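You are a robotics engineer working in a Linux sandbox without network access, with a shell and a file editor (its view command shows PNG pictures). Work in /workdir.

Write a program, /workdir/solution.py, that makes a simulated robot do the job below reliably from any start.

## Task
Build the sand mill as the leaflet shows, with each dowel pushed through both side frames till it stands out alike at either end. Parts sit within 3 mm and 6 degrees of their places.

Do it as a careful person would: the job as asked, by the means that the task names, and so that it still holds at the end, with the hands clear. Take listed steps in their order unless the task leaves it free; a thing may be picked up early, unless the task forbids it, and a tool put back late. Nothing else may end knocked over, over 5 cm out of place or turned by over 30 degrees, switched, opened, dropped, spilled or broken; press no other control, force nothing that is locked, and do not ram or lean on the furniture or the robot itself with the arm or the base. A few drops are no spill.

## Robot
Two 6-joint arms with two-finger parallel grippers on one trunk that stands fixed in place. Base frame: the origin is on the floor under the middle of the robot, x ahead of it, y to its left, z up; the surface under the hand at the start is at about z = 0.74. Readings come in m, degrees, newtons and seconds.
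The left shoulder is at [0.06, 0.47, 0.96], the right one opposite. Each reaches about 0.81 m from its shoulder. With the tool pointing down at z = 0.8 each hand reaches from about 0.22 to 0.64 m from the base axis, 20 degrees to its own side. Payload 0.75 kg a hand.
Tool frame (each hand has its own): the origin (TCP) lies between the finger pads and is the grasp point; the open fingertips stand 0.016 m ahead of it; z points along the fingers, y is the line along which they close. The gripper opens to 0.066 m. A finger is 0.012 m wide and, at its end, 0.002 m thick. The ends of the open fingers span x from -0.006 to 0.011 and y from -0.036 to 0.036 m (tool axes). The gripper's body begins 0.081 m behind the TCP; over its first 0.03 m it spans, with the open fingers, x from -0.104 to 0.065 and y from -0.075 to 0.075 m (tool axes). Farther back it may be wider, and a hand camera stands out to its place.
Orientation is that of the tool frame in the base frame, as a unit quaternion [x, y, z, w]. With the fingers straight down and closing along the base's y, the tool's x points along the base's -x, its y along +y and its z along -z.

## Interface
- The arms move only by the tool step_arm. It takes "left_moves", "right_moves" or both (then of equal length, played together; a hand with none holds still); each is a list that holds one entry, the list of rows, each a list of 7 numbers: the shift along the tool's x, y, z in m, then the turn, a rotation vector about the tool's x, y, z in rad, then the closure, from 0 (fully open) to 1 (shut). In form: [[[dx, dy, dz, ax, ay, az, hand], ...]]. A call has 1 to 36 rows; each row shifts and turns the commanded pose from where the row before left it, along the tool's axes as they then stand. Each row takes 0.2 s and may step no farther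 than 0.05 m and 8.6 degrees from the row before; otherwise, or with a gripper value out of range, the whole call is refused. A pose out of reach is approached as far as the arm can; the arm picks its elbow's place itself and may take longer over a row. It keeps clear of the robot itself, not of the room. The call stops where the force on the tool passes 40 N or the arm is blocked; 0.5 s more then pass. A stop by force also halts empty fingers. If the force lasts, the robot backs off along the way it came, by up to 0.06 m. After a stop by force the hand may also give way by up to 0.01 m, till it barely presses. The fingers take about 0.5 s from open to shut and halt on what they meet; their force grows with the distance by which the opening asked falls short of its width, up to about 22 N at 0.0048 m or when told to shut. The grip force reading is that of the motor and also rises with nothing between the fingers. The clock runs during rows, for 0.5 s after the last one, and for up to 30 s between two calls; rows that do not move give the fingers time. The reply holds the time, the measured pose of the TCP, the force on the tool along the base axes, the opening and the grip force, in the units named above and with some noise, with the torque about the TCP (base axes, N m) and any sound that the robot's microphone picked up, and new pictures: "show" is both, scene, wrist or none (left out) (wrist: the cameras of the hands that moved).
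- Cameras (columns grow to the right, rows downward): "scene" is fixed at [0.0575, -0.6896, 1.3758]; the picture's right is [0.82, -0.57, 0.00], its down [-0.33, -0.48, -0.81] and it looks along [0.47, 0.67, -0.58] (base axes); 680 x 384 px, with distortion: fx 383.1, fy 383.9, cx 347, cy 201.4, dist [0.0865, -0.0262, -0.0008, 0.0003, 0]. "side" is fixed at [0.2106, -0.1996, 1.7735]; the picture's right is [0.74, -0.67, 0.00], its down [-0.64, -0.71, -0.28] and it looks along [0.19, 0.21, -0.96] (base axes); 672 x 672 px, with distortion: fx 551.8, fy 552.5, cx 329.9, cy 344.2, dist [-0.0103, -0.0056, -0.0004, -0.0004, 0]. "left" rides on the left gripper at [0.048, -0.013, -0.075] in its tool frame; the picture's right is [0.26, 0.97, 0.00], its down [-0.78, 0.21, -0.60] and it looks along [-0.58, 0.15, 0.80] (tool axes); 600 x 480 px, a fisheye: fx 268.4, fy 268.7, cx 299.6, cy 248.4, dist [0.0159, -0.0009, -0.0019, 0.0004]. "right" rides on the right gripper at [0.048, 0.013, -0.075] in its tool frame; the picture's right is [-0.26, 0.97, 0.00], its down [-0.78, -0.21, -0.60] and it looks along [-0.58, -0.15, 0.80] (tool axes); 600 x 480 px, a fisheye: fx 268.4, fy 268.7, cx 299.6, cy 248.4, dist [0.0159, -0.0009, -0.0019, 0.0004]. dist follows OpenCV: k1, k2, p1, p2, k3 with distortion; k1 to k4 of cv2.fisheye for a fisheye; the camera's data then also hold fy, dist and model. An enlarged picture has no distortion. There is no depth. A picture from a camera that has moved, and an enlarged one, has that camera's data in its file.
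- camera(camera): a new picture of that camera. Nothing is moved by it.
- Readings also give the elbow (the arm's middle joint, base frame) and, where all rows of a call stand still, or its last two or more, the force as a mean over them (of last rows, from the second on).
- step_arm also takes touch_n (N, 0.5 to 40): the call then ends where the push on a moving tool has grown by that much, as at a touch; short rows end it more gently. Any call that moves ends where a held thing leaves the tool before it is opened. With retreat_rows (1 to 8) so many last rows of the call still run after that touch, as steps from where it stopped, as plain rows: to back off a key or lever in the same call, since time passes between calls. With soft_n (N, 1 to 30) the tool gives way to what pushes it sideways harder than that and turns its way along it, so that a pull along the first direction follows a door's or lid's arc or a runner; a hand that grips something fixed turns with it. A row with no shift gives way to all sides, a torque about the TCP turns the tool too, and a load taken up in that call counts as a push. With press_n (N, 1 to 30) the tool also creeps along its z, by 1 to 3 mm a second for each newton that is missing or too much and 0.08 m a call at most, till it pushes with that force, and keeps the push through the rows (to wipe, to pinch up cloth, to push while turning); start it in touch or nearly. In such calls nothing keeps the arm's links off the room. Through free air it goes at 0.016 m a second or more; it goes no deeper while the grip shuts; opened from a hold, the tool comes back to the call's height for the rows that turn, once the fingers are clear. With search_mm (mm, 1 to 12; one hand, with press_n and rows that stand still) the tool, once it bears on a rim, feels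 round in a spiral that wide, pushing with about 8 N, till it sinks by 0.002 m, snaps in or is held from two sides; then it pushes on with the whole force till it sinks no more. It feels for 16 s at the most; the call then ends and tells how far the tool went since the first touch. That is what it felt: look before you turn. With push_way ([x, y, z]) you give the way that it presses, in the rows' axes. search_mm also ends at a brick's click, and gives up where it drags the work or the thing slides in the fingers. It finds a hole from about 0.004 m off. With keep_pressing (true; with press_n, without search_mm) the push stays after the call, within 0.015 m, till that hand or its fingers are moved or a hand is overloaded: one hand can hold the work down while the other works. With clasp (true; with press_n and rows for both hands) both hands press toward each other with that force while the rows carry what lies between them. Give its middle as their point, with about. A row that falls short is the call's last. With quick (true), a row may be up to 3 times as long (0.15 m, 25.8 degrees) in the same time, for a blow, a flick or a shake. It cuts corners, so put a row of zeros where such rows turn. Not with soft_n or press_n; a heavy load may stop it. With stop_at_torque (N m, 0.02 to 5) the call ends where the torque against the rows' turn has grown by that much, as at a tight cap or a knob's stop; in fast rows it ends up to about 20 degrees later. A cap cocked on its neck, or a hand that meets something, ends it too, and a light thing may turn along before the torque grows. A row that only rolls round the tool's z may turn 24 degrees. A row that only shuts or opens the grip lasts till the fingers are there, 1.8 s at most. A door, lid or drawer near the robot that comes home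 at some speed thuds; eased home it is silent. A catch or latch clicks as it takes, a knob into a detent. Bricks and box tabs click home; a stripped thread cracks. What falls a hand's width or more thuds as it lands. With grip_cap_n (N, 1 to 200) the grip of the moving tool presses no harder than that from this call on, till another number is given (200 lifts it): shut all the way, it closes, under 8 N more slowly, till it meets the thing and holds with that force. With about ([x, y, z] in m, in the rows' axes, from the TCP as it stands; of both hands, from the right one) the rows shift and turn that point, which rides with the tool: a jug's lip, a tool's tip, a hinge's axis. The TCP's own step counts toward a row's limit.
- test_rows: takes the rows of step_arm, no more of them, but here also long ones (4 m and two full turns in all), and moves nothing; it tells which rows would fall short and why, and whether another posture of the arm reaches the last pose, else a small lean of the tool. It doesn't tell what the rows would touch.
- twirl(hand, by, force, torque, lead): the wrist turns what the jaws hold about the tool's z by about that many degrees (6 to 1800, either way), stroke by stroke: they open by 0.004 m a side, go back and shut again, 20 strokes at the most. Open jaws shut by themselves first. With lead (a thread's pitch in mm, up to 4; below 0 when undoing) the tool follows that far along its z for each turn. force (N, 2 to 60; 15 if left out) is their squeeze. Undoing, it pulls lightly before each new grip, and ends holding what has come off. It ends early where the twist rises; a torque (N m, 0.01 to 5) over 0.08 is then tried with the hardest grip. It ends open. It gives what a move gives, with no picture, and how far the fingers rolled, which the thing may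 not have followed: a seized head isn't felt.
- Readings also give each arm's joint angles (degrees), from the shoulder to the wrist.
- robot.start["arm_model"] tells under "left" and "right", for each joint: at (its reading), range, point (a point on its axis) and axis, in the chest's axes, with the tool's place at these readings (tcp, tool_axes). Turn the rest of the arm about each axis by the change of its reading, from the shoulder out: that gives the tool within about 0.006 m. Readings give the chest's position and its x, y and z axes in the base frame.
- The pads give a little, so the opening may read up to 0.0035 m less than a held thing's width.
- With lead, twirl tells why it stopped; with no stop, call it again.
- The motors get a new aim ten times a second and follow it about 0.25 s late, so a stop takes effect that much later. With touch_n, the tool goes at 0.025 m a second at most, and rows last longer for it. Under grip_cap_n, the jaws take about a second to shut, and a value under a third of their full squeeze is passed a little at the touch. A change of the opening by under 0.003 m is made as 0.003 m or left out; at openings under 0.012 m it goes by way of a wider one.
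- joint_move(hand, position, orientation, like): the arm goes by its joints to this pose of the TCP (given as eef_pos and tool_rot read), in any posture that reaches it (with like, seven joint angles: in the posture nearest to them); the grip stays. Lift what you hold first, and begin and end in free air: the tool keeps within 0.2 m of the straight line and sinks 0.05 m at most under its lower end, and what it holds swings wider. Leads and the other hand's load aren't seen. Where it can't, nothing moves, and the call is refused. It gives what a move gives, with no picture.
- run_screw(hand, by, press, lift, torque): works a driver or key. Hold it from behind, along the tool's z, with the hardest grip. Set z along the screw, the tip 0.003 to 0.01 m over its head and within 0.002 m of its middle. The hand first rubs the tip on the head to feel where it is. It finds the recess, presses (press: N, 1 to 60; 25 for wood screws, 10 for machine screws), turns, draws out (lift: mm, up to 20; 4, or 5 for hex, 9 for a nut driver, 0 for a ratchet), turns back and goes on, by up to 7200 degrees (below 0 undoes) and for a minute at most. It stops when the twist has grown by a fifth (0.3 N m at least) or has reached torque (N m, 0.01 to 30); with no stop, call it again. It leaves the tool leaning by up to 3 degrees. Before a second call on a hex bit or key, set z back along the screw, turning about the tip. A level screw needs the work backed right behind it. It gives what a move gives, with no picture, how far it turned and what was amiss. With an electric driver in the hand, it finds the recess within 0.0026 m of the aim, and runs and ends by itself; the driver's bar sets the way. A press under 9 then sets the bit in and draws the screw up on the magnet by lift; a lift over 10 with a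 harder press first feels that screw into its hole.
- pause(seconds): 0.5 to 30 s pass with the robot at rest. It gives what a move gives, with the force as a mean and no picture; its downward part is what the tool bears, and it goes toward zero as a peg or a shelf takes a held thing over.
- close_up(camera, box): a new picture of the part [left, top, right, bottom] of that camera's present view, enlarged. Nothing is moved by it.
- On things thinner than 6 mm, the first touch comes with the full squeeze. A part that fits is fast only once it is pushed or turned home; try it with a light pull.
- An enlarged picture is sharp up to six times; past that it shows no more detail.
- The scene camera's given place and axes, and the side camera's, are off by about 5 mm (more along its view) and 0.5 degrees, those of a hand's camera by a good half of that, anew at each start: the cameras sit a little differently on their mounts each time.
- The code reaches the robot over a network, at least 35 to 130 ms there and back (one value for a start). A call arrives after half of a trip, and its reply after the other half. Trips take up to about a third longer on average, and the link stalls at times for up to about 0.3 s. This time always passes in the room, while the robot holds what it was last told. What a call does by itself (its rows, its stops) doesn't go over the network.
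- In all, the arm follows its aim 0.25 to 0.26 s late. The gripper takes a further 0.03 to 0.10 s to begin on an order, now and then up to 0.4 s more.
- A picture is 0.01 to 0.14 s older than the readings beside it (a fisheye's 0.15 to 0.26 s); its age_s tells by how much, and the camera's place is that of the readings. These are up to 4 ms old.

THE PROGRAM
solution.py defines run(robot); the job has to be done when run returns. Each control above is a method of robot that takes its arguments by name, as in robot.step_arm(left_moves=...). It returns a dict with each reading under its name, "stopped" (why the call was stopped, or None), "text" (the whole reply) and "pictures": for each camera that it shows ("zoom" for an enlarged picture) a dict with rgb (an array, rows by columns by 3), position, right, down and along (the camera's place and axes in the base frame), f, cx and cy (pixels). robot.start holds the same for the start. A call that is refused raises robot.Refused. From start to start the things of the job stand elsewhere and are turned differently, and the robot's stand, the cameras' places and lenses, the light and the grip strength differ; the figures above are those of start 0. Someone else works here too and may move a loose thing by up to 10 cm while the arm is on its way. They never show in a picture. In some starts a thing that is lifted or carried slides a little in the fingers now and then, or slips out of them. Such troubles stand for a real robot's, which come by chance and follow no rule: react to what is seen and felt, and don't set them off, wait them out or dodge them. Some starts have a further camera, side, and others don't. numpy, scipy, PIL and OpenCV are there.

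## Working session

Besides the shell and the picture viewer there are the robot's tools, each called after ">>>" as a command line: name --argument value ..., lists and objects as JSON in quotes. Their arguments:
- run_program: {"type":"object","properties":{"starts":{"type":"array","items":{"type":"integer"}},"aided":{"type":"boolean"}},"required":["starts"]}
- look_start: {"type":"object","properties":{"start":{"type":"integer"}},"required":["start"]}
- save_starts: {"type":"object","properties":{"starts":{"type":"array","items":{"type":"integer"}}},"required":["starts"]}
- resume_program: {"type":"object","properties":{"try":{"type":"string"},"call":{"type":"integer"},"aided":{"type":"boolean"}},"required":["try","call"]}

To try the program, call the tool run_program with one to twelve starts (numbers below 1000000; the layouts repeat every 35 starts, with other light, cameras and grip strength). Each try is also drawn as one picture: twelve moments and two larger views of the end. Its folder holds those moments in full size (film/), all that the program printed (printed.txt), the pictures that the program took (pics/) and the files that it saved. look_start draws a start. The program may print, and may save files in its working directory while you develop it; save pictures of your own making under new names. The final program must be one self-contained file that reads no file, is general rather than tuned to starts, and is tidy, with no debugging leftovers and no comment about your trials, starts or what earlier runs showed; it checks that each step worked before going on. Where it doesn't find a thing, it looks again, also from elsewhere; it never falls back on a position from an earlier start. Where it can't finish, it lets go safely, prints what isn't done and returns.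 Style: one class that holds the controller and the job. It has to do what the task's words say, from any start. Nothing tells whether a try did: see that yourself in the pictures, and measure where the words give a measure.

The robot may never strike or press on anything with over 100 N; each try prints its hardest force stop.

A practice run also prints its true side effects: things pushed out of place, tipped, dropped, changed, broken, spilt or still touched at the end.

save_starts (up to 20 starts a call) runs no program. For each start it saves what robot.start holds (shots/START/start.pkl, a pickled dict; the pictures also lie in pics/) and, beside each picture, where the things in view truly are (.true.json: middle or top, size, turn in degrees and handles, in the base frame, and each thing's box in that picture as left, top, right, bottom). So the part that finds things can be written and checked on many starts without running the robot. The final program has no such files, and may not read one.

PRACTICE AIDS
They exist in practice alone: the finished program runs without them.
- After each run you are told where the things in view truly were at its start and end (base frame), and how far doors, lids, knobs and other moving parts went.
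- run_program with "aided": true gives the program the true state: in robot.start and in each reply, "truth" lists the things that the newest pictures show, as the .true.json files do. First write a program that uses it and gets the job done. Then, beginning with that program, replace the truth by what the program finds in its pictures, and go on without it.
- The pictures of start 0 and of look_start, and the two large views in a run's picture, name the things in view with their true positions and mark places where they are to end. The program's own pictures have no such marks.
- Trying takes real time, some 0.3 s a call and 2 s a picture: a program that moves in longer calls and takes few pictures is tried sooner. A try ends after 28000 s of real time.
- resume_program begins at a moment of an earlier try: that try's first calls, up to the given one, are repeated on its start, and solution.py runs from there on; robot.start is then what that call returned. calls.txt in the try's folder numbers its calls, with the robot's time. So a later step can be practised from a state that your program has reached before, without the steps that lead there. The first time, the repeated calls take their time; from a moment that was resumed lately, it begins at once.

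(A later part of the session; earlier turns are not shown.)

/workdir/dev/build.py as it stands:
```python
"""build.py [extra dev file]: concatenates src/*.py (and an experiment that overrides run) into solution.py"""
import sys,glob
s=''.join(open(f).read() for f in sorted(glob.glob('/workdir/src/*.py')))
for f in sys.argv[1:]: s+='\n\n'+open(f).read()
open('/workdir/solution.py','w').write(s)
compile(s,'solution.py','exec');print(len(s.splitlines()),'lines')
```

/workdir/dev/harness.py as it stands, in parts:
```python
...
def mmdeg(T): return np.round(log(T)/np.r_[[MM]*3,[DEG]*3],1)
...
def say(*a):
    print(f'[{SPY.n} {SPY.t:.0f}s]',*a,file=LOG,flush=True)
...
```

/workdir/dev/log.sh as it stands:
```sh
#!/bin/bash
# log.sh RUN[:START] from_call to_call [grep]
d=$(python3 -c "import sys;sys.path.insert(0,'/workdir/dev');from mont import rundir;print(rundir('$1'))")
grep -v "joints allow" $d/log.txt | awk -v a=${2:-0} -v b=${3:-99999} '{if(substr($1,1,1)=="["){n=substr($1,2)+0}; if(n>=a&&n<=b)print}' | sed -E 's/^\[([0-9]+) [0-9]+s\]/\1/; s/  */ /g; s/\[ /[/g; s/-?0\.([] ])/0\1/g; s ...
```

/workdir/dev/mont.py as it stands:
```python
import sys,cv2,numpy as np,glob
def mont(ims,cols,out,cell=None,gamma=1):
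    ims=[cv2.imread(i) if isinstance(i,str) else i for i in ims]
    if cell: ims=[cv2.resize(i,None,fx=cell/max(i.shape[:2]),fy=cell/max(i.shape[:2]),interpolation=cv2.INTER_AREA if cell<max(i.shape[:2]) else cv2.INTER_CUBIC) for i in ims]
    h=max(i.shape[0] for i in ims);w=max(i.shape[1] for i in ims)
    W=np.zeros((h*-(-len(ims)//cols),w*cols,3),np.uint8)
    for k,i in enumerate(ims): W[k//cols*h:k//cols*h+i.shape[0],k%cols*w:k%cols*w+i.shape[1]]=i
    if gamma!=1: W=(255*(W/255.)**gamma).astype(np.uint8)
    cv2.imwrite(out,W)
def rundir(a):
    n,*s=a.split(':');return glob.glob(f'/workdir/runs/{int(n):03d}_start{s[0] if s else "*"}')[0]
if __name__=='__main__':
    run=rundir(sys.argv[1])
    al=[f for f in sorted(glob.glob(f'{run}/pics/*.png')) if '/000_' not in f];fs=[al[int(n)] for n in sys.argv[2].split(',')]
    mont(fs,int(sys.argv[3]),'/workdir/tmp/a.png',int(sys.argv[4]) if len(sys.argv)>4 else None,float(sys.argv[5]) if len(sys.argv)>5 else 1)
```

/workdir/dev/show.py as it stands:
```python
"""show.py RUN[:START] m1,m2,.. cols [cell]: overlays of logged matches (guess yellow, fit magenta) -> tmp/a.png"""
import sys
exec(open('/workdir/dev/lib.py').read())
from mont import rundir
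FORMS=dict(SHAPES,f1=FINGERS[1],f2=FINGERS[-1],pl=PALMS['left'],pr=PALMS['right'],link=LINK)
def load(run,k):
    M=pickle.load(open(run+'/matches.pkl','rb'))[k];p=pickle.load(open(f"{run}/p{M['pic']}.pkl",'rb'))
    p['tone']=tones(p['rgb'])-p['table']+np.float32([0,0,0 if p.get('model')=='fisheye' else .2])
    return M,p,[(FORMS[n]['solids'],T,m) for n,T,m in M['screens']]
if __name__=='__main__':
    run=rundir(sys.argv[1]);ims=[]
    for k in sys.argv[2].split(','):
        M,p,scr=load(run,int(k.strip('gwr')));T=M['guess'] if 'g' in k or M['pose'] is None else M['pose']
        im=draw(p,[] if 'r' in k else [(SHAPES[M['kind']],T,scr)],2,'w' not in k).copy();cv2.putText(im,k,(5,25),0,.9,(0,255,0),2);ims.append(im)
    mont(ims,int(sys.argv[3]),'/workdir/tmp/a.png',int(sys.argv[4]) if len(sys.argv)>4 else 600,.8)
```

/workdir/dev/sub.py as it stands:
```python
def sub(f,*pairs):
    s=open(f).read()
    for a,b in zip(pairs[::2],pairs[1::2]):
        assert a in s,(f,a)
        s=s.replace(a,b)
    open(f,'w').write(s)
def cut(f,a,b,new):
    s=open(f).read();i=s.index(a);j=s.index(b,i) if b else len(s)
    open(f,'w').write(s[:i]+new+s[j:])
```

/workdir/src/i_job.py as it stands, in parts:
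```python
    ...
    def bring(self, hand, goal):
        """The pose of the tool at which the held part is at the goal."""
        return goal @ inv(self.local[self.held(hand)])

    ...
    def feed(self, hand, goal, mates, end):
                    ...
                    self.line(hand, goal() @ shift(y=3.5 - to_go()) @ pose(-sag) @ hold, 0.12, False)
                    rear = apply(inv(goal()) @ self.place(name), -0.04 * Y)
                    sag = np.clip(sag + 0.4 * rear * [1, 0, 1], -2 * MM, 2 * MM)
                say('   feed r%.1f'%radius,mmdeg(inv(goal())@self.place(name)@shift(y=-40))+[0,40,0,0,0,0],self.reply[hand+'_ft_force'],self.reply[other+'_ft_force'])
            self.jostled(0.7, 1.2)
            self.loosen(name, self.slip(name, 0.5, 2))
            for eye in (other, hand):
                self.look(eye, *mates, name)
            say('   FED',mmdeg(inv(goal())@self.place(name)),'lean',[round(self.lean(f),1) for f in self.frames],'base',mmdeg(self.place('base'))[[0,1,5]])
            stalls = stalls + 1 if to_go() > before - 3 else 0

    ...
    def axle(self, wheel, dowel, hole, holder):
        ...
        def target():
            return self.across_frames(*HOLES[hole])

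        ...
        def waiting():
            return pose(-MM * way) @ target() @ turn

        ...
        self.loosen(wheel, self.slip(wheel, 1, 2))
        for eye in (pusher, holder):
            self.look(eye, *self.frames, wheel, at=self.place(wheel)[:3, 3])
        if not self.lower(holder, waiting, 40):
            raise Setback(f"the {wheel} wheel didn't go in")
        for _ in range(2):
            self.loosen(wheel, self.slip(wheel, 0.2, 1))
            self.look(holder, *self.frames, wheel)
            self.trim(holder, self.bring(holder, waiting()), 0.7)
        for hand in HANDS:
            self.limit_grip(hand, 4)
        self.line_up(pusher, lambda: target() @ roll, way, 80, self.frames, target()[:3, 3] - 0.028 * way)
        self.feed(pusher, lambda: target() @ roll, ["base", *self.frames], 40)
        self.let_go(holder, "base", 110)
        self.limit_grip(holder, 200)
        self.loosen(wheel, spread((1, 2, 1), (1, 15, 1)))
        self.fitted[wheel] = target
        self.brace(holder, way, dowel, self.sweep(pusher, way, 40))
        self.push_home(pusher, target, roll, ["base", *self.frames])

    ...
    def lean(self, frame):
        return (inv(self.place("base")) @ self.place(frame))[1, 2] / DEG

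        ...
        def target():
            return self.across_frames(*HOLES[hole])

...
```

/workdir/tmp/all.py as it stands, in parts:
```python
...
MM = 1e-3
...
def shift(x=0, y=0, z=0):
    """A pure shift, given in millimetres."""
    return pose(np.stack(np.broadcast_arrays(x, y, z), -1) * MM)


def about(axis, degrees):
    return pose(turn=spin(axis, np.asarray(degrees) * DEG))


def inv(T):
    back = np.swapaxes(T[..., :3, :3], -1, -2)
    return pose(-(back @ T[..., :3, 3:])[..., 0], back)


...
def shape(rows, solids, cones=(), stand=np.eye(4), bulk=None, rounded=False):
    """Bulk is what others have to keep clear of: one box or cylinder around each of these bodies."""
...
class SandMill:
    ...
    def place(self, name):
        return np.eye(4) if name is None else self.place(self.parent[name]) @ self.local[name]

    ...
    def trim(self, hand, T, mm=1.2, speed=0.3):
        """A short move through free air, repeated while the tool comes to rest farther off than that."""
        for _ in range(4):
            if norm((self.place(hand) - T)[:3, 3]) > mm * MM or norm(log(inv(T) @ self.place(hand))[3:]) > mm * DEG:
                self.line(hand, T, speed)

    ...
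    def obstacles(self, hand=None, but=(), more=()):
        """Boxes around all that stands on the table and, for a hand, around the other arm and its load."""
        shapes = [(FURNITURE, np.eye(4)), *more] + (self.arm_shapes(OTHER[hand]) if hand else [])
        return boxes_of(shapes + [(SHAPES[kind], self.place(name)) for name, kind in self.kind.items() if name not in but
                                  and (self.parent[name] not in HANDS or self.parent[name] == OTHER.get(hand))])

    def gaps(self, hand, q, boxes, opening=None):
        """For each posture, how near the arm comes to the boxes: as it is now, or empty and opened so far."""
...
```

```bash
cd /workdir && python3 - <<'E'
import sys;sys.path.insert(0,'dev')
from sub import *
sub('src/i_job.py','["base", *self.frames], 40)','["base", *self.frames], 27)',
'''            self.trim(holder, self.bring(holder, waiting()), 0.7)
''','''            self.trim(holder, self.bring(holder, waiting()), 0.7)
        say('   HOLDER gap',self.gaps(holder,self.q[holder],self.obstacles(but=[wheel]),self.opening[holder])/MM,'tool',mmdeg(inv(target())@self.place(holder)@shift(3.5,0,16)@about(0,180)),'lean',[round(self.lean(f),1) for f in self.frames])
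''','''            say('   FED',mmdeg(inv(goal())@self.place(name)),''','''            say('   FED',mmdeg(inv(goal())@self.place(name)),wheel and np.round((inv(goal())@self.place(wheel))[:3,3]/MM,1),''')
E
python3 dev/build.py dev/x_job.py
```

```text
1839 lines
```

>>> run_program --starts '[38,73]' --aided true

```text
start 38: the program ran to its end; ended at 388 s after 267 calls; force stops 0; side effects: sand mill yellow wheel is still touched; sand mill dowel is still touched; picture: runs/035_start38/film.png
truly, at the start (base frame, m): mill base middle [0.363, -0.075, 0.749], turned -1.0 degrees; catch tray middle [0.322, 0.147, 0.753], turned 10.0 degrees; side frame middle [0.616, 0.26, 0.836], turned -89.0 degrees; side frame middle [0.562, 0.259, 0.836], turned -89.0 degrees; paddle wheel middle [0.442, 0.037, 0.768], turned -67.0 degrees; paddle wheel middle [0.568, -0.096, 0.768], turned 69.0 degrees; dowel middle [0.269, -0.219, 0.755], turned -75.0 degrees; dowel middle [0.28, -0.261, 0.755], turned -75.0 degrees; dowel middle [0.292, -0.304, 0.755], turned -75.0 degrees; dowel middle [0.303, -0.346, 0.755], turned -75.0 degrees; top deck middle [0.524, -0.309, 0.755], turned -69.0 degrees; sand hopper middle [0.364, 0.425, 0.762], turned -180.0 degrees; sand sieve middle [0.441, 0.375, 0.75], turned -111.0 degrees; wheel cradle middle [0.405, -0.27, 0.745], turned -90.0 degrees; dowel rest middle [0.286, -0.282, 0.748], turned -75.0 degrees; deck rest middle [0.524, -0.309, 0.746], turned -69.0 degrees
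truly, at the end (base frame, m): mill base middle [0.368, -0.087, 0.749], turned -4.0 degrees; catch tray middle [0.322, 0.147, 0.753], turned 10.0 degrees; side frame middle [0.366, -0.117, 0.836], turned -4.0 degrees; side frame middle [0.37, -0.068, 0.836], turned -4.0 degrees; paddle wheel middle [0.391, -0.093, 0.813], turned -3.0 degrees; paddle wheel middle [0.568, -0.096, 0.768], turned 70.0 degrees; dowel middle [0.397, -0.017, 0.808], turned 168.0 degrees; dowel middle [0.28, -0.261, 0.755], turned -75.0 degrees; dowel middle [0.292, -0.304, 0.755], turned -75.0 degrees; dowel middle [0.303, -0.346, 0.755], turned -75.0 degrees; top deck middle [0.524, -0.309, 0.755], turned -69.0 degrees; sand hopper middle [0.364, 0.425, 0.762], turned -180.0 degrees; sand sieve middle [0.441, 0.375, 0.75], turned -111.0 degrees; wheel cradle middle [0.405, -0.27, 0.745], turned -90.0 degrees; dowel rest middle [0.286, -0.282, 0.748], turned -75.0 degrees; deck rest middle [0.524, -0.309, 0.746], turned -69.0 degrees
saved init call 10 t 30.9
saved wheels call 18 t 39.4
saved yellow call 39 t 75.2
saved f1 call 82 t 136.5
saved f2 call 137 t 212.8
FAILED Setback("the dowel 1 doesn't go through")

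start 73: the program ran to its end; ended at 1072 s after 847 calls; force stops 0; side effects: none; picture: runs/035_start73/film.png
truly, at the start (base frame, m): mill base middle [0.363, -0.075, 0.749], turned -1.0 degrees; catch tray middle [0.322, 0.147, 0.753], turned 10.0 degrees; side frame middle [0.616, 0.261, 0.836], turned -89.0 degrees; side frame middle [0.562, 0.259, 0.836], turned -89.0 degrees; paddle wheel middle [0.441, 0.037, 0.768], turned -67.0 degrees; paddle wheel middle [0.568, -0.096, 0.768], turned 69.0 degrees; dowel middle [0.269, -0.219, 0.755], turned -75.0 degrees; dowel middle [0.28, -0.261, 0.755], turned -75.0 degrees; dowel middle [0.292, -0.304, 0.755], turned -75.0 degrees; dowel middle [0.303, -0.346, 0.755], turned -75.0 degrees; top deck middle [0.524, -0.309, 0.755], turned -69.0 degrees; sand hopper middle [0.364, 0.425, 0.762], turned -180.0 degrees; sand sieve middle [0.441, 0.375, 0.75], turned -111.0 degrees; dowel rest middle [0.286, -0.282, 0.748], turned -75.0 degrees; wheel cradle middle [0.405, -0.27, 0.745], turned -90.0 degrees; deck rest middle [0.524, -0.309, 0.746], turned -69.0 degrees
truly, at the end (base frame, m): mill base middle [0.363, -0.076, 0.749], turned -1.0 degrees; catch tray middle [0.322, 0.147, 0.753], turned 10.0 degrees; side frame middle [0.363, -0.101, 0.836], turned -1.0 degrees; side frame middle [0.364, -0.051, 0.836], turned -1.0 degrees; paddle wheel middle [0.387, -0.077, 0.811], turned -1.0 degrees; paddle wheel middle [0.338, -0.077, 0.851], turned 179.0 degrees; dowel middle [0.388, -0.075, 0.812], turned 179.0 degrees; dowel middle [0.338, -0.076, 0.852], turned -1.0 degrees; dowel middle [0.438, -0.076, 0.909], turned -1.0 degrees; dowel middle [0.29, -0.075, 0.909],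 turned -1.0 degrees; top deck middle [0.364, -0.076, 0.901], turned -1.0 degrees; sand hopper middle [0.35, -0.076, 0.912], turned 85.0 degrees; sand sieve middle [0.35, -0.076, 0.937], turned 175.0 degrees; wheel cradle middle [0.405, -0.27, 0.745], turned -90.0 degrees; deck rest middle [0.524, -0.309, 0.746], turned -69.0 degrees; dowel rest middle [0.286, -0.283, 0.748], turned -75.0 degrees
saved init call 11 t 31.7
saved wheels call 19 t 40.6
saved yellow call 39 t 75.8
saved f1 call 80 t 137.4
saved f2 call 144 t 229.5
saved a1 call 296 t 410.8
saved a2 call 460 t 613.8
saved deck call 503 t 670.2
saved p1 call 616 t 805.8
saved p2 call 766 t 983.4
saved hopper call 806 t 1028.5
saved sieve call 847 t 1070.2
```

```bash
cd /workdir; for s in 38 73; do dev/log.sh 035:$s 150 900 'FED|HOLDER|braced|TRUTH|let_go|nudge' | cut -c1-130 | head -36; echo; done
```

```text
207 HOLDER gap 4.01 tool [0.3 0.9 15.4 0.6 0.5 -179.8] lean [(0.1), (0.1)]
221 FED [1.3 -75.5 -1.7 0.5 0.3 -0.9] [-3. -1.5 -2.1] lean [(-0.1), (-0.7)] base [363.7 -76.5 -0.4]
226 FED [0.1 -75.3 -1.3 -0.4 0.4 -1.7] [-3.7 -1.2 -2.3] lean [(-0.1), (-1.0)] base [364.1 -77. -0.5]
231 FED [4.5 -75. 0.5 -1. 0.3 -0.6] [0.8 0.1 0.1] lean [(-1.5), (-3.6)] base [364.8 -78.4 -1.1]
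236 FED [1.2 -75.6 1.5 -2.9 0.5 -3.2] [0.1 -0.4 0.4] lean [(-3.3), (-4.0)] base [366. -80.7 -2.1]
244 FED [1.9 -75.7 -1.7 -1.3 -0.1 -3.2] [-0.5 -0.5 -0.3] lean [(-3.0), (-4.2)] base [366.2 -81.4 -2.3]
249 FED [1.5 -75.7 -1.8 -1.5 0.4 -4.1] [-0.9 -0.5 -0.4] lean [(-3.0), (-4.1)] base [366.9 -82.1 -2.4]
254 FED [3.2 -75.7 -0.2 -2.6 0.4 -3.2] [1.6 -0.1 1.1] lean [(-3.1), (-4.4)] base [367.5 -84.8 -3.3]
259 FED [3.8 -75.5 0.1 -2.3 0.5 -3.6] [-0.2 -0.1 0.9] lean [(-3.1), (-4.3)] base [367.9 -86.1 -3.8]
267 FED [3.8 -77. -1.7 -2.4 -0.2 -4.3] [-0.7 -1.6 0.3] lean [(-4.5), (-4.2)] base [368.4 -87.6 -4.1]

209 HOLDER gap 4.47 tool [-1.3 0.6 16. -0.2 1.4 -179.7] lean [(-0.0), (-0.0)]
223 FED [0.6 -70.4 -0.2 0.2 -0.1 -0.1] [0.4 -0.9 0.9] lean [(0.0), (0.0)] base [362.8 -74. -0.8]
228 FED [0 -62.1 0 0.2 -0.3 -0.3] [0.2 -1.2 0.6] lean [(0.1), (-0.9)] base [362.9 -74. -0.8]
233 FED [-0.1 -53.5 -0.1 0.3 -0.3 -0.4] [-0.3 -1.1 0.5] lean [(0.1), (-0.9)] base [362.8 -74.1 -0.8]
238 FED [0.3 -42.7 -0.2 1.2 -0.3 0.8] [-0.6 -1.1 0.3] lean [(0.1), (-1.1)] base [362.6 -74. -0.8]
243 FED [-0.4 -34.6 0.3 0.2 -0.4 -0.5] [-0.6 -1. 0.4] lean [(0.1), (-1.1)] base [362.7 -74.1 -0.8]
248 FED [-0.2 -28.5 0.1 0 -0.4 0.1] [-0.7 -1. 0.4] lean [(0.1), (-1.2)] base [362.7 -74. -0.8]
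252 FED [-0.2 -24.4 0.2 0.4 -0.5 0.3] [-0.8 -1.2 0.4] lean [(-0.4), (-1.2)] base [362.8 -74. -0.8]
252 let_go right base 110
262 braced [-0.5 -1.1 0.1 0.1 0.1 0 ] lean [(-0.6), (-0.2)]
267 FED [0.2 -14.9 -0.4 0.8 -0.4 0.8] None lean [(-0.6), (-0.5)] base [362.8 -74. -0.8]
270 FED [0.1 -11.9 -0.2 0.1 -0.2 0.3] None lean [(-0.6), (0.2)] base [362.8 -74. -0.8]
271 TRUTH frame [0 -27. 78.] t1 frame [0 24. 78.] t0 wheel [24. -4. 53.] dowel [24. 10 54.]
271 let_go left base 25
274 nudge dowel 1 ['left']
281 nudge left 11.69 [-2.8 0 -3.3 -0.1 0 0 ] lean [(-0.5), (0.2)] [0.5, 0.5, -2.0]
284 nudge left 5.13 [-1.3 -1.6 0.2 0.1 0.3 -0.1] lean [(-0.7), (-0.6)] [-2.0, 2.4, 1.9]
287 nudge left 0.72 [0.2 -1.8 -1. 0.2 -0.3 -0.1] lean [(-0.7), (0.1)] [-1.6, 1.0, 1.2]
290 nudge left -0.02 [-0.9 -1. -0.5 0.1 -0.3 0.1] lean [(-0.7), (-0.1)] [-1.3, 1.6, 0.6]
296 TRUTH frame [0 -26. 78.] t0 frame [0 25. 78.] t1 wheel [24. -3. 53.] dowel [24. -2. 54.]
362 HOLDER gap 4.26 tool [0 0.6 15.9 0.2 0.5 -180 ] lean [(-0.0), (0.7)]
376 FED [-0.2 -70.8 0.4 -0.3 0.2 -0.4] [-0.5 -1. 0.1] lean [(-0.2), (0.4)] base [362.4 -74.2 -0.8]
381 FED [0.5 -62.2 -0.4 0.2 0 0.6] [-0.7 -1.4 -0.2] lean [(0.2), (-0.4)] base [362.3 -74.3 -0.8]
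386 FED [-0.2 -53.5 -0.2 0 -0.1 -0.2] [-0.9 -1.4 -0.2] lean [(0.1), (-0.5)] base [362.3 -74.2 -0.8]
391 FED [0 -45.4 -0.3 0.1 0.1 0.2] [-1. -1.3 -0.3] lean [(0.1), (-0.6)] base [362.3 -74.1 -0.8]
396 FED [0.2 -38.4 -0.1 -0.4 0.1 0.2] [-1. -1.3 -0.3] lean [(0.1), (-0.6)] base [362.3 -74.2 -0.8]
401 FED [0.1 -30.1 -0.3 -0.3 0 0.6] [-1.1 -1.3 -0.3] lean [(0.1), (-0.6)] base [362.2 -74.1 -0.7]
405 FED [0.1 -25.3 -0.3 -0.8 0.1 0.3] [-1.1 -1.3 -0.4] lean [(0.1), (-0.6)] base [362.1 -74.1 -0.8]
405 let_go right base 110
415 braced [0.1 1.6 0.2 -0.5 0.1 -0.1] lean [(-0.9), (0.1)]
420 FED [0.8 -20.7 -0.1 0.2 0.4 1.4] None lean [(-1.3), (-0.0)] base [363.5 -74.8 -1. ]
425 FED [0.9 -18.3 0.5 0.8 -0.4 -0.8] None lean [(-1.1), (-0.9)] base [363.6 -75.1 -0.9]
430 FED [0.2 -17.7 0.1 -0.6 -0.3 -0.7] None lean [(-1.0), (-0.9)] base [363.3 -75.2 -0.9]
435 FED [0.8 -12.8 -0.1 -0.5 -0.3 -0.2] None lean [(0.5), (-1.0)] base [363.2 -75. -1. ]
436 TRUTH frame [-1. -27. 78.] t1 frame [0 23. 78.] t1 wheel [23. -2. 53.] wheel [-26. -3. 93.] dowel [23. -1. 54.] dowel [-26. 11
436 let_go left base 25
```

```bash
cd /workdir; cp -r src /workdir/tmp/src_035; python3 -c "
import cv2
im=cv2.imread('runs/035_start73/film.png');print(im.shape);h=im.shape[0];cv2.imwrite('tmp/a.png',cv2.resize(im[int(h*.52):],None,fx=.75,fy=.75,interpolation=cv2.INTER_AREA))"; dev/log.sh 035:38 190 232 | cut -c1-120
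```

```text
(1000, 1280, 3)
190 lower 16.3 -> 15.8 aside 1.1 [-2.5, -2.8, -1.1]
191 lower 16.0 -> 15.7 aside 2.0 [0.8, -0.1, -1.4]
192 lower 16.0 -> 16.1 aside 1.3 [1.7, 1.5, -1.6]
193 lower 16.1 -> 16.3 aside 0.7 [-1.1, -0.9, -1.2]
194 lower 13.3 -> 13.4 aside 0.9 [0.9, 0.1, 1.0]
195 lower 10.4 -> 10.2 aside 0.8 [0.2, -0.4, 0.5]
196 lower 7.2 -> 6.6 aside 1.3 [0.5, 0.3, 0.8]
197 lower 0.0 -> -0.0 aside 1.0 [0.7, -0.6, 0.4]
199 m88 p66 l frame 1 WIDE 0.87/0.63 n52 s1 [1. 0.6 1. -0.6 0.4 -0.5]
199 m89 p66 l frame 2 0.91/0.88 n302 s1 [0 -0.5 0.2 -0.1 0 0 ]
199 m90 p66 l yellow 0.74/0.51 n101 s1 [-0.1 0.1 0.6 0.4 -0.1 0.4]
200 m91 p67 r frame 1 0.79/0.67 n276 s5 [-0.7 -0.6 -0.3 0.5 -0.3 0.5]
200 m92 p67 r frame 2 0.58/0.36 n168 s2 [0.3 0.2 0.1 -0.1 0.1 0 ]
200 m93 p67 r yellow 0.68/0.52 n91 s3 [0.3 0 -0.1 -0.2 0.1 -0.2]
201 m94 p68 rz frame 1 0.63/0.36 n52 s2 [0.1 0.3 0.1 0.1 -0.2 0.1]
201 m95 p68 rz frame 2 0.45/0.33 n54 s3 [0.2 0.2 0.1 0 0.1 0.1]
201 m96 p68 rz yellow 0.61/0.35 n92 s9 [0.3 0.2 0.3 0.8 0 0.1]
202 lower 12.6 -> 14.1 aside 1.8 [-1.0, -2.2, -0.1]
203 lower 0.1 -> 1.1 aside 1.1 [0.4, 0.4, 1.2]
204 m97 p69 r frame 1 0.69/0.28 n252 s1 [-0.2 0.1 0.1 0 0 0 ]
204 m98 p69 r frame 2 0.56/0.17 n154 s1 [0 0 0 -0.1 0.1 0 ]
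204 m99 p69 r yellow 0.66/0.42 n92 s1 [-0.1 -0.2 -0.1 -0.3 0 0 ]
206 trim right [-1. -0.7 -0.9 0.1 -0.1 0.2] -> [-0.3 0.4 -0.3 0 -0.2 0 ]
207 m100 p70 r frame 1 0.72/0.26 n239 s0 [0 0.1 0 0 0 0 ]
207 m101 p70 r frame 2 0.63/0.16 n142 s1 [0 0 0.1 0 0 0.1]
207 m102 p70 r yellow 0.69/0.52 n92 s0 [0 0 -0.1 -0.2 -0.1 0 ]
207 trim right [-0.3 0.3 -0.2 0.2 -0.3 0 ] -> [-0.3 0.3 -0.2 0.2 -0.3 0 ]
207 HOLDER gap 4.01 tool [0.3 0.9 15.4 0.6 0.5 -179.8] lean [(0.1), (0.1)]
207 limit_grip left 4
209 -> left tcp [388.06 64.32 814.83] open 9.3 F [1.6, -0.6, -0.8] grip 6.1
209 limit_grip right 4
211 -> right tcp [392.16 -74.21 845.41] open 39.7 F [-0.2, -2.1, -1.1] grip 5.5
211 line_up left 80 ['frame 1', 'frame 2']
213 m103 p71 r frame 1 0.77/0.37 n239 s1 [-0.1 -0.1 0.1 -0.1 0 -0.1]
213 m104 p71 r frame 2 0.53/0.20 n149 s24 [0 0.3 0.2 -0.6 0.1 0.1]
213 m105 p71 r dowel 1 0.88/0.38 n87 s2 [-0.7 -0.3 0.3 -0.5 0 -0.8]
214 m106 p72 rz frame 1: None
214 m107 p72 rz frame 2 0.39/0.26 n53 s11 [0.3 -0.1 0 -0.4 -0.1 0.1]
214 m108 p72 rz dowel 1 0.87/0.64 n47 s5 [-0.3 0.2 -0.2 -0.2 0 0 ]
215 m109 p73 l frame 1 0.89/0.63 n56 s2 [-0.4 0.3 0 0 0.1 -0.1]
215 m110 p73 l frame 2 0.90/0.80 n305 s5 [-0.1 0.2 -0.1 -0.3 -0.1 0 ]
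215 m111 p73 l dowel 1 0.92/0.78 n99 s2 [-0.3 0.1 0.2 0.4 0 0.3]
216 m112 p74 lz frame 1 0.90/0.66 n42 s4 [-0.4 0 -0.1 0.1 0 -0.1]
216 m113 p74 lz frame 2 0.94/0.89 n155 s7 [-0.2 0.2 0 -0.3 0 0.1]
216 m114 p74 lz dowel 1 0.84/0.68 n53 s2 [-0.1 0 0.2 0.1 0 0 ]
216 lined up 1.47 ((0.67), (79.69))
217 feed r0.0 [1.3 -76.8 0.7 -0.6 0.1 -0.4] [-2.2, 0.4, 1.9] [0.1, 0.6, -0.9]
218 feed r0.0 [0.7 -75.1 -0.8 -0.7 0.3 -0.4] [-3.0, 3.6, 1.0] [0.0, -1.1, -0.4]
219 feed r0.0 [-0.5 -74.4 -2.1 -0.8 0.3 -0.4] [-3.2, 4.3, 1.2] [0.4, -1.7, -0.5]
220 m115 p75 r base: False 0.14/0.08 n51 s1 [0.4 -0.5 -0.1 0 0 -0.1]
220 m116 p75 r frame 1 0.71/0.33 n242 s2 [0.2 -0.4 -0.4 0.1 0 -0.1]
220 m117 p75 r frame 2 0.53/0.17 n135 s2 [0 -0.2 0.2 0.9 0.1 0.2]
220 m118 p75 r dowel 1 0.92/0.90 n77 s3 [1.3 -0.2 0.6 0.5 0 -1.4]
221 m119 p76 l base 0.69/0.22 n104 s2 [0.3 -0.3 0.3 -0.1 -0.1 0 ]
221 m120 p76 l frame 1 0.87/0.65 n57 s1 [0.1 0.2 0.1 0.1 0 0 ]
221 m121 p76 l frame 2 0.91/0.87 n300 s2 [0.1 0 -0.3 -0.1 0 0 ]
221 m122 p76 l dowel 1 0.90/0.76 n99 s2 [-0.5 0 0.3 0.7 0 0.7]
221 FED [1.3 -75.5 -1.7 0.5 0.3 -0.9] [-3. -1.5 -2.1] lean [(-0.1), (-0.7)] base [363.7 -76.5 -0.4]
222 feed r0.0 [-1.3 -75. -1.8 0.3 0.5 -1. ] [0.6, 2.7, -2.2] [-0.3, -2.3, -0.2]
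223 feed r0.0 [-1.1 -74.6 -1.1 0.5 0.4 -1.1] [-1.4, 2.7, 0.0] [0.2, -1.3, -0.4]
224 feed r0.0 [-1.4 -74.4 -1.4 0.3 0.4 -1. ] [-0.7, 2.7, -0.3] [0.4, -2.0, -1.7]
225 m123 p77 r base: False 0.27/0.10 n68 s2 [0.7 -0.5 0 0 0 -0.1]
225 m124 p77 r frame 1 0.70/0.32 n243 s2 [0.6 -0.5 -0.2 0 0 -0.2]
225 m125 p77 r frame 2 0.54/0.18 n137 s1 [0 0 0 0.3 0.1 0.1]
225 m126 p77 r dowel 1 0.90/0.76 n78 s1 [-0.2 -0.1 -0.2 -0.2 0 -0.5]
226 m127 p78 l base 0.82/0.28 n93 s1 [-0.2 0 0.1 0 0 -0.1]
226 m128 p78 l frame 1 0.83/0.51 n60 s1 [-0.2 0.1 0.1 0 0 0 ]
226 m129 p78 l frame 2 0.90/0.84 n320 s1 [0 0 -0.2 -0.1 -0.1 0 ]
226 m130 p78 l dowel 1 0.90/0.78 n97 s0 [0.3 0 -0.4 -0.3 0 -0.3]
226 FED [0.1 -75.3 -1.3 -0.4 0.4 -1.7] [-3.7 -1.2 -2.3] lean [(-0.1), (-1.0)] base [364.1 -77. -0.5]
227 feed r1.2 [1.3 -73.9 0.6 0 0.4 -2. ] [-2.0, 2.5, 2.2] [0.9, -1.2, -1.1]
228 feed r1.2 [1. -72.7 1.1 0 0.3 -2. ] [-1.2, 3.3, 1.9] [-0.3, -1.7, -0.8]
229 feed r1.2 [1.4 -71.4 0.6 -0.2 0.2 -1.9] [-1.8, 2.2, 1.0] [1.4, 2.0, -0.9]
230 m131 p79 r base: False 0.22/0.07 n62 s3 [0.6 -1. -0.1 0 0 -0.1]
230 m132 p79 r frame 1 0.71/0.25 n260 s9 [0.3 -1.3 -0.4 1.6 0 -0.6]
230 m133 p79 r frame 2 0.48/0.20 n135 s5 [0.1 -0.4 0.6 1.6 0 -0.2]
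230 m134 p79 r dowel 1 0.91/0.90 n70 s1 [-0.6 -0.3 -0.2 -0.4 0 0.2]
231 m135 p80 l base 0.70/0.18 n118 s0 [0.1 0.1 0.1 0 0.1 0 ]
231 m136 p80 l frame 1 0.90/0.66 n50 s2 [-0.1 0.1 0.4 0 0.1 0 ]
231 m137 p80 l frame 2 0.92/0.89 n318 s22 [0.1 0 -1.2 -0.1 0 0 ]
231 m138 p80 l dowel 1 0.90/0.77 n98 s1 [0.2 -0.1 -0.4 -0.4 0 -0.1]
231 FED [4.5 -75. 0.5 -1. 0.3 -0.6] [0.8 0.1 0.1] lean [(-1.5), (-3.6)] base [364.8 -78.4 -1.1]
232 feed r1.8 [2.1 -74.4 1.1 -1. -0.1 -2. ] [-2.1, 1.7, 0.7] [0.3, -0.7, -0.5]
```

View /workdir/tmp/a.png

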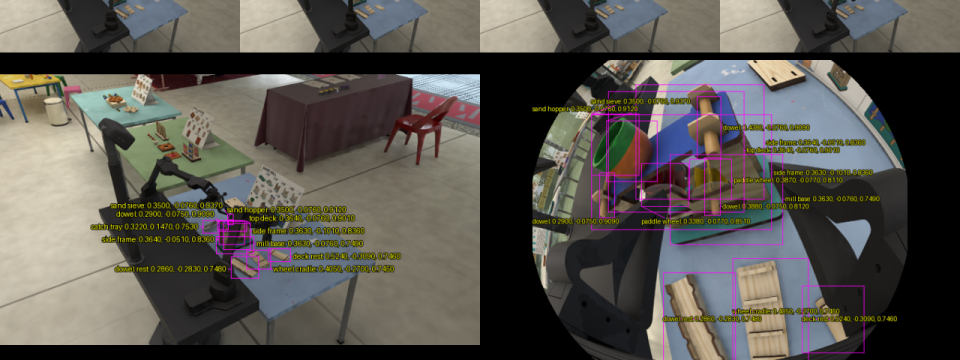

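```bash
cd /workdir && python3 - <<'E'
import pickle,numpy as np
np.set_printoptions(precision=1,suppress=True)
for p in (69,70,71,75,77,79,81):
    P=pickle.load(open(f'runs/035_start38/p{p}.pkl','rb'));print(p,P['hand'],np.array(P['position'])*1e3,np.array(P['along'])*57.3)
E
python3 dev/show.py 035:38 113,114,120w,121w,130,117w 3 560; dev/log.sh 035:73 436 900 'TRUTH|nudge left|^[0-9]+ brace|lined|press|Setback' | sed 's/frame //g; s/wheel //g; s/dowel \[/[/g' | cut -c1-170 | head -60
```

```text
69 right [347.5 -70.1 919.8] [ 32.7  -9.  -46.2]
70 right [346.7 -69.3 919. ] [ 32.8  -8.8 -46.2]
71 right [347.5 -68.1 920.4] [ 32.9  -8.8 -46.1]
75 right [349.3 -69.6 920.7] [ 32.9  -8.8 -46.1]
77 right [350.1 -70.2 921. ] [ 32.9  -8.9 -46.1]
79 right [347.7 -73.4 918.7] [ 32.5  -9.9 -46.2]
81 right [349.8 -76.4 919.1] [ 32.3 -10.2 -46.2]
436 TRUTH [-1. -27. 78.] t1 [0 23. 78.] t1 [23. -2. 53.] [-26. -3. 93.] [23. -1. 54.] [-26. 11. 94.]
445 nudge left 12.42 [-2.6 0.8 -3.6 -0.2 -0.3 0 ] lean [(0.7), (-0.0)] [-1.6, 2.0, 1.4]
448 nudge left 6.38 [-2.3 -1.1 0.7 -0.1 0.6 -0.4] lean [(-0.1), (-0.7)] [-1.3, 2.3, 1.6]
451 nudge left 1.44 [-1.1 -1. -0.2 0.3 0 -0.2] lean [(-0.1), (-0.6)] [-1.3, 1.1, -0.8]
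454 nudge left 0.29 [-0.8 -1.3 -0.5 0.2 -0.2 0 ] lean [(0.1), (-0.5)] [-1.7, 3.4, 1.4]
460 TRUTH [-1. -25. 78.] t0 [0 25. 78.] t0 [23. 0 53.] [-27. -1. 93.] [23. 1. 54.] [-26. 1. 94.]
484 lined up 0.32 ((0.31), (34.98))
490 press right
503 TRUTH [-1. -25. 78.] t0 [0 25. 78.] t0 [23. 0 53.] [-27. -1. 93.] [24. 1. 54.] [-26. 1. 94.] deck [-1. 0 143.]
535 brace right deck
542 braced [0.9 0.5 0.3 -0.1 0.1 0.1] lean [(0.4), (0.3)]
549 lined up 0.91 ((0.47), (81.29))
595 TRUTH [-1. -25. 78.] t0 [0 25. 78.] t0 [23. 0 53.] [-27. -1. 93.] [24. 1. 54.] [-26. 1. 94.] [73. 11. 15
604 nudge left 11.11 [-2.8 0.1 -3.7 0 -0.2 -0.1] lean [(0.2), (-0.0)] [-3.1, 2.4, 1.6]
607 nudge left 2.83 [-1. -0.5 -0.4 0.1 0.1 -0.2] lean [(0.1), (-0.1)] [-2.6, 2.7, 0.4]
610 nudge left -0.90 [-0.8 -0.1 -0.1 0.1 0.1 -0.1] lean [(0.1), (-0.1)] [-3.2, 1.5, 0.3]
616 TRUTH [-1. -24. 78.] t0 [0 25. 78.] t0 [23. 0 53.] [-27. -1. 93.] [24. 1. 54.] [-26. 1. 94.] [73. -1. 15
647 brace right deck
654 braced [0.1 -0.4 0.2 0.2 0 0.1] lean [(0.2), (-0.1)]
660 lined up 1.84 ((1.36), (79.43))
701 TRUTH [0 -26. 78.] t1 [1. 24. 78.] t1 [24. -1. 53.] [-26. -2. 93.] [25. 0 54.] [-25. -1. 94.] [74. -4. 1
710 nudge left 11.56 [-2.3 0.2 -3.1 -0.2 0 -0.2] lean [(0.1), (-0.1)] [-1.7, 3.1, 1.3]
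713 nudge left 4.14 [0.2 -0.7 -0.1 -0.1 -0.2 0 ] lean [(0.1), (-0.1)] [-2.2, 1.3, 0.8]
716 nudge left 1.20 [-0.3 -0.4 0.1 -0.1 -0.3 0.2] lean [(0.1), (-0.1)] [-1.8, 3.1, 1.4]
719 nudge left 0.40 [-0.9 -0.7 0.5 -0.1 -0.2 0.3] lean [(0.1), (-0.1)] [-0.2, 2.3, 0.8]
734 TRUTH [0 -25. 78.] t0 [1. 25. 78.] t0 [24. -1. 53.] [-26. -1. 93.] [25. 1. 54.] [-25. 0 94.] [74. -2. 15
737 brace left dowel 3
745 braced [0.2 -0.2 -0.4 -0.1 0.2 0 ] lean [(0.0), (0.1)]
750 nudge left 2.49 [-2.6 -0.2 -3.5 0.1 0.1 0.3] lean [(0.1), (0.0)] [-2.1, -1.3, -0.2]
753 nudge left 0.03 [-1.1 -0.1 0.4 0.4 0.1 0 ] lean [(0.1), (0.0)] [-1.9, -1.5, 0.8]
766 TRUTH [0 -25. 78.] t0 [1. 25. 78.] t0 [24. -1. 53.] [-26. -1. 93.] [25. 1. 54.] [-25. 0 94.] [74. 0 151.
787 lined up 0.76 ((0.65), (16.84))
794 press left
806 TRUTH [0 -25. 78.] t0 [1. 25. 78.] t0 [24. -1. 53.] [-25. -1. 93.] [25. 1. 54.] [-25. 0 94.] [75. 1. 151
828 lined up 1.63 ((1.88), (13.44))
831 lined up 0.72 ((0.78), (13.88))
834 press left
847 TRUTH [0 -25. 78.] t0 [1. 25. 78.] t0 [24. -1. 53.] [-25. -1. 93.] [25. 1. 54.] [-25. 0 94.] [75. 1. 151
```

View /workdir/tmp/a.png

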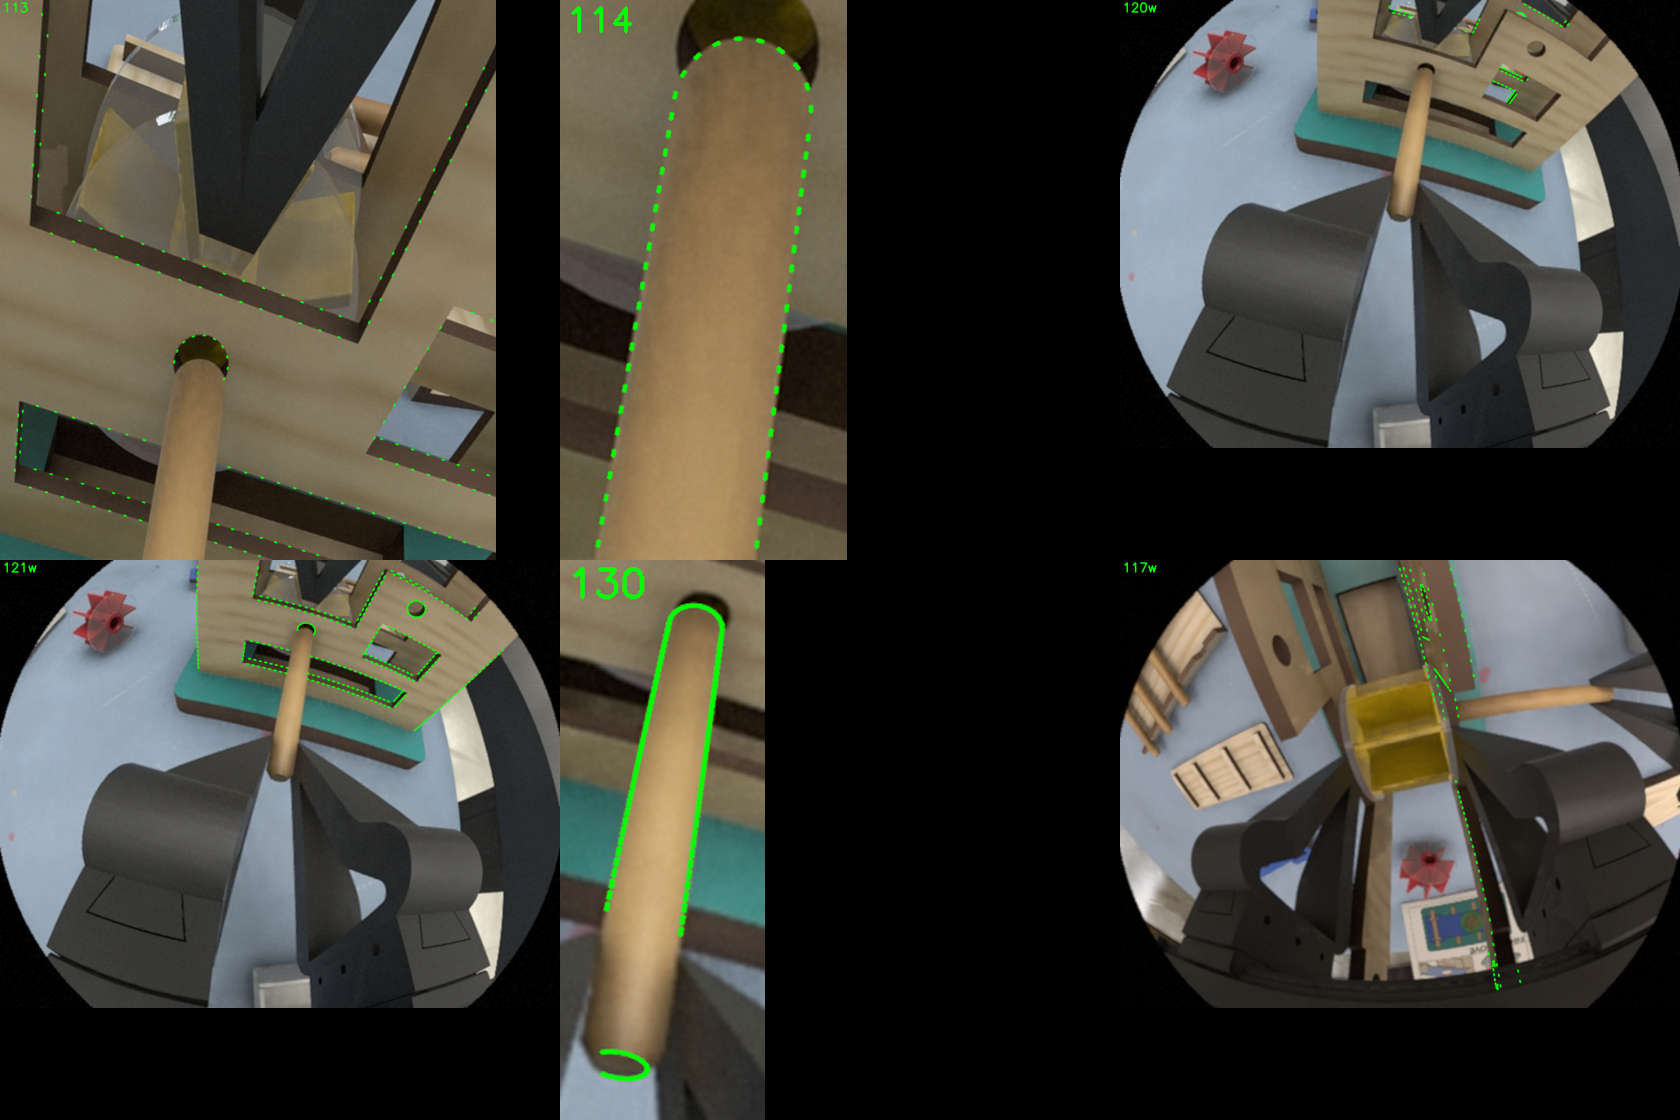

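```bash
cd /workdir/runs/035_start73 && ls -l --time-style=full-iso state_*.pkl solution.py film.png log.txt | awk '{print $7,$9}' | sort | cut -c1-8,19-; ls p*.pkl | wc -l; head -5 calls.txt; cut -d' ' -f2- calls.txt | grep -oE "step_arm|camera|close_up|joint_move" | sort | uniq -c; du -sh . ..; df -h /workdir | tail -1; ps aux --sort=-%cpu | head -5 | cut -c1-150
```

```text
00:00:00 film.png
05:10:55 solution.py
05:11:17 state_init.pkl
05:11:28 state_wheels.pkl
05:12:00 state_yellow.pkl
05:13:09 state_f1.pkl
05:14:51 state_f2.pkl
05:19:39 state_a1.pkl
05:26:26 state_a2.pkl
05:27:53 state_deck.pkl
05:31:58 state_p1.pkl
05:37:04 state_p2.pkl
05:38:09 state_hopper.pkl
05:39:13 log.txt
05:39:13 state_sieve.pkl
328
1 0.8 s joint_move
2 4.9 s step_arm
3 5.7 s joint_move
4 9.9 s step_arm
5 15.7 s step_arm
    282 camera
     61 close_up
      2 joint_move
    502 step_arm
476M	.
2.6G	..
/dev/vda        252G  4.7G   77G   6% /
USER       PID %CPU %MEM    VSZ   RSS TTY      STAT START   TIME COMMAND
root         1  0.3  0.3  66024 13632 ?        S<Ll 00:39   1:05 /process_api --firecracker-init --addr 0.0.0.0:2024 --max-ws-buffer-size 32768 --bloc
root      1963  0.2  0.0      0     0 ?        I    01:21   0:33 [kdamond.0]
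root      5374  0.0  0.0      0     0 ?        I    03:59   0:03 [kworker/0:0-cgroup_pidlist_destroy]
```

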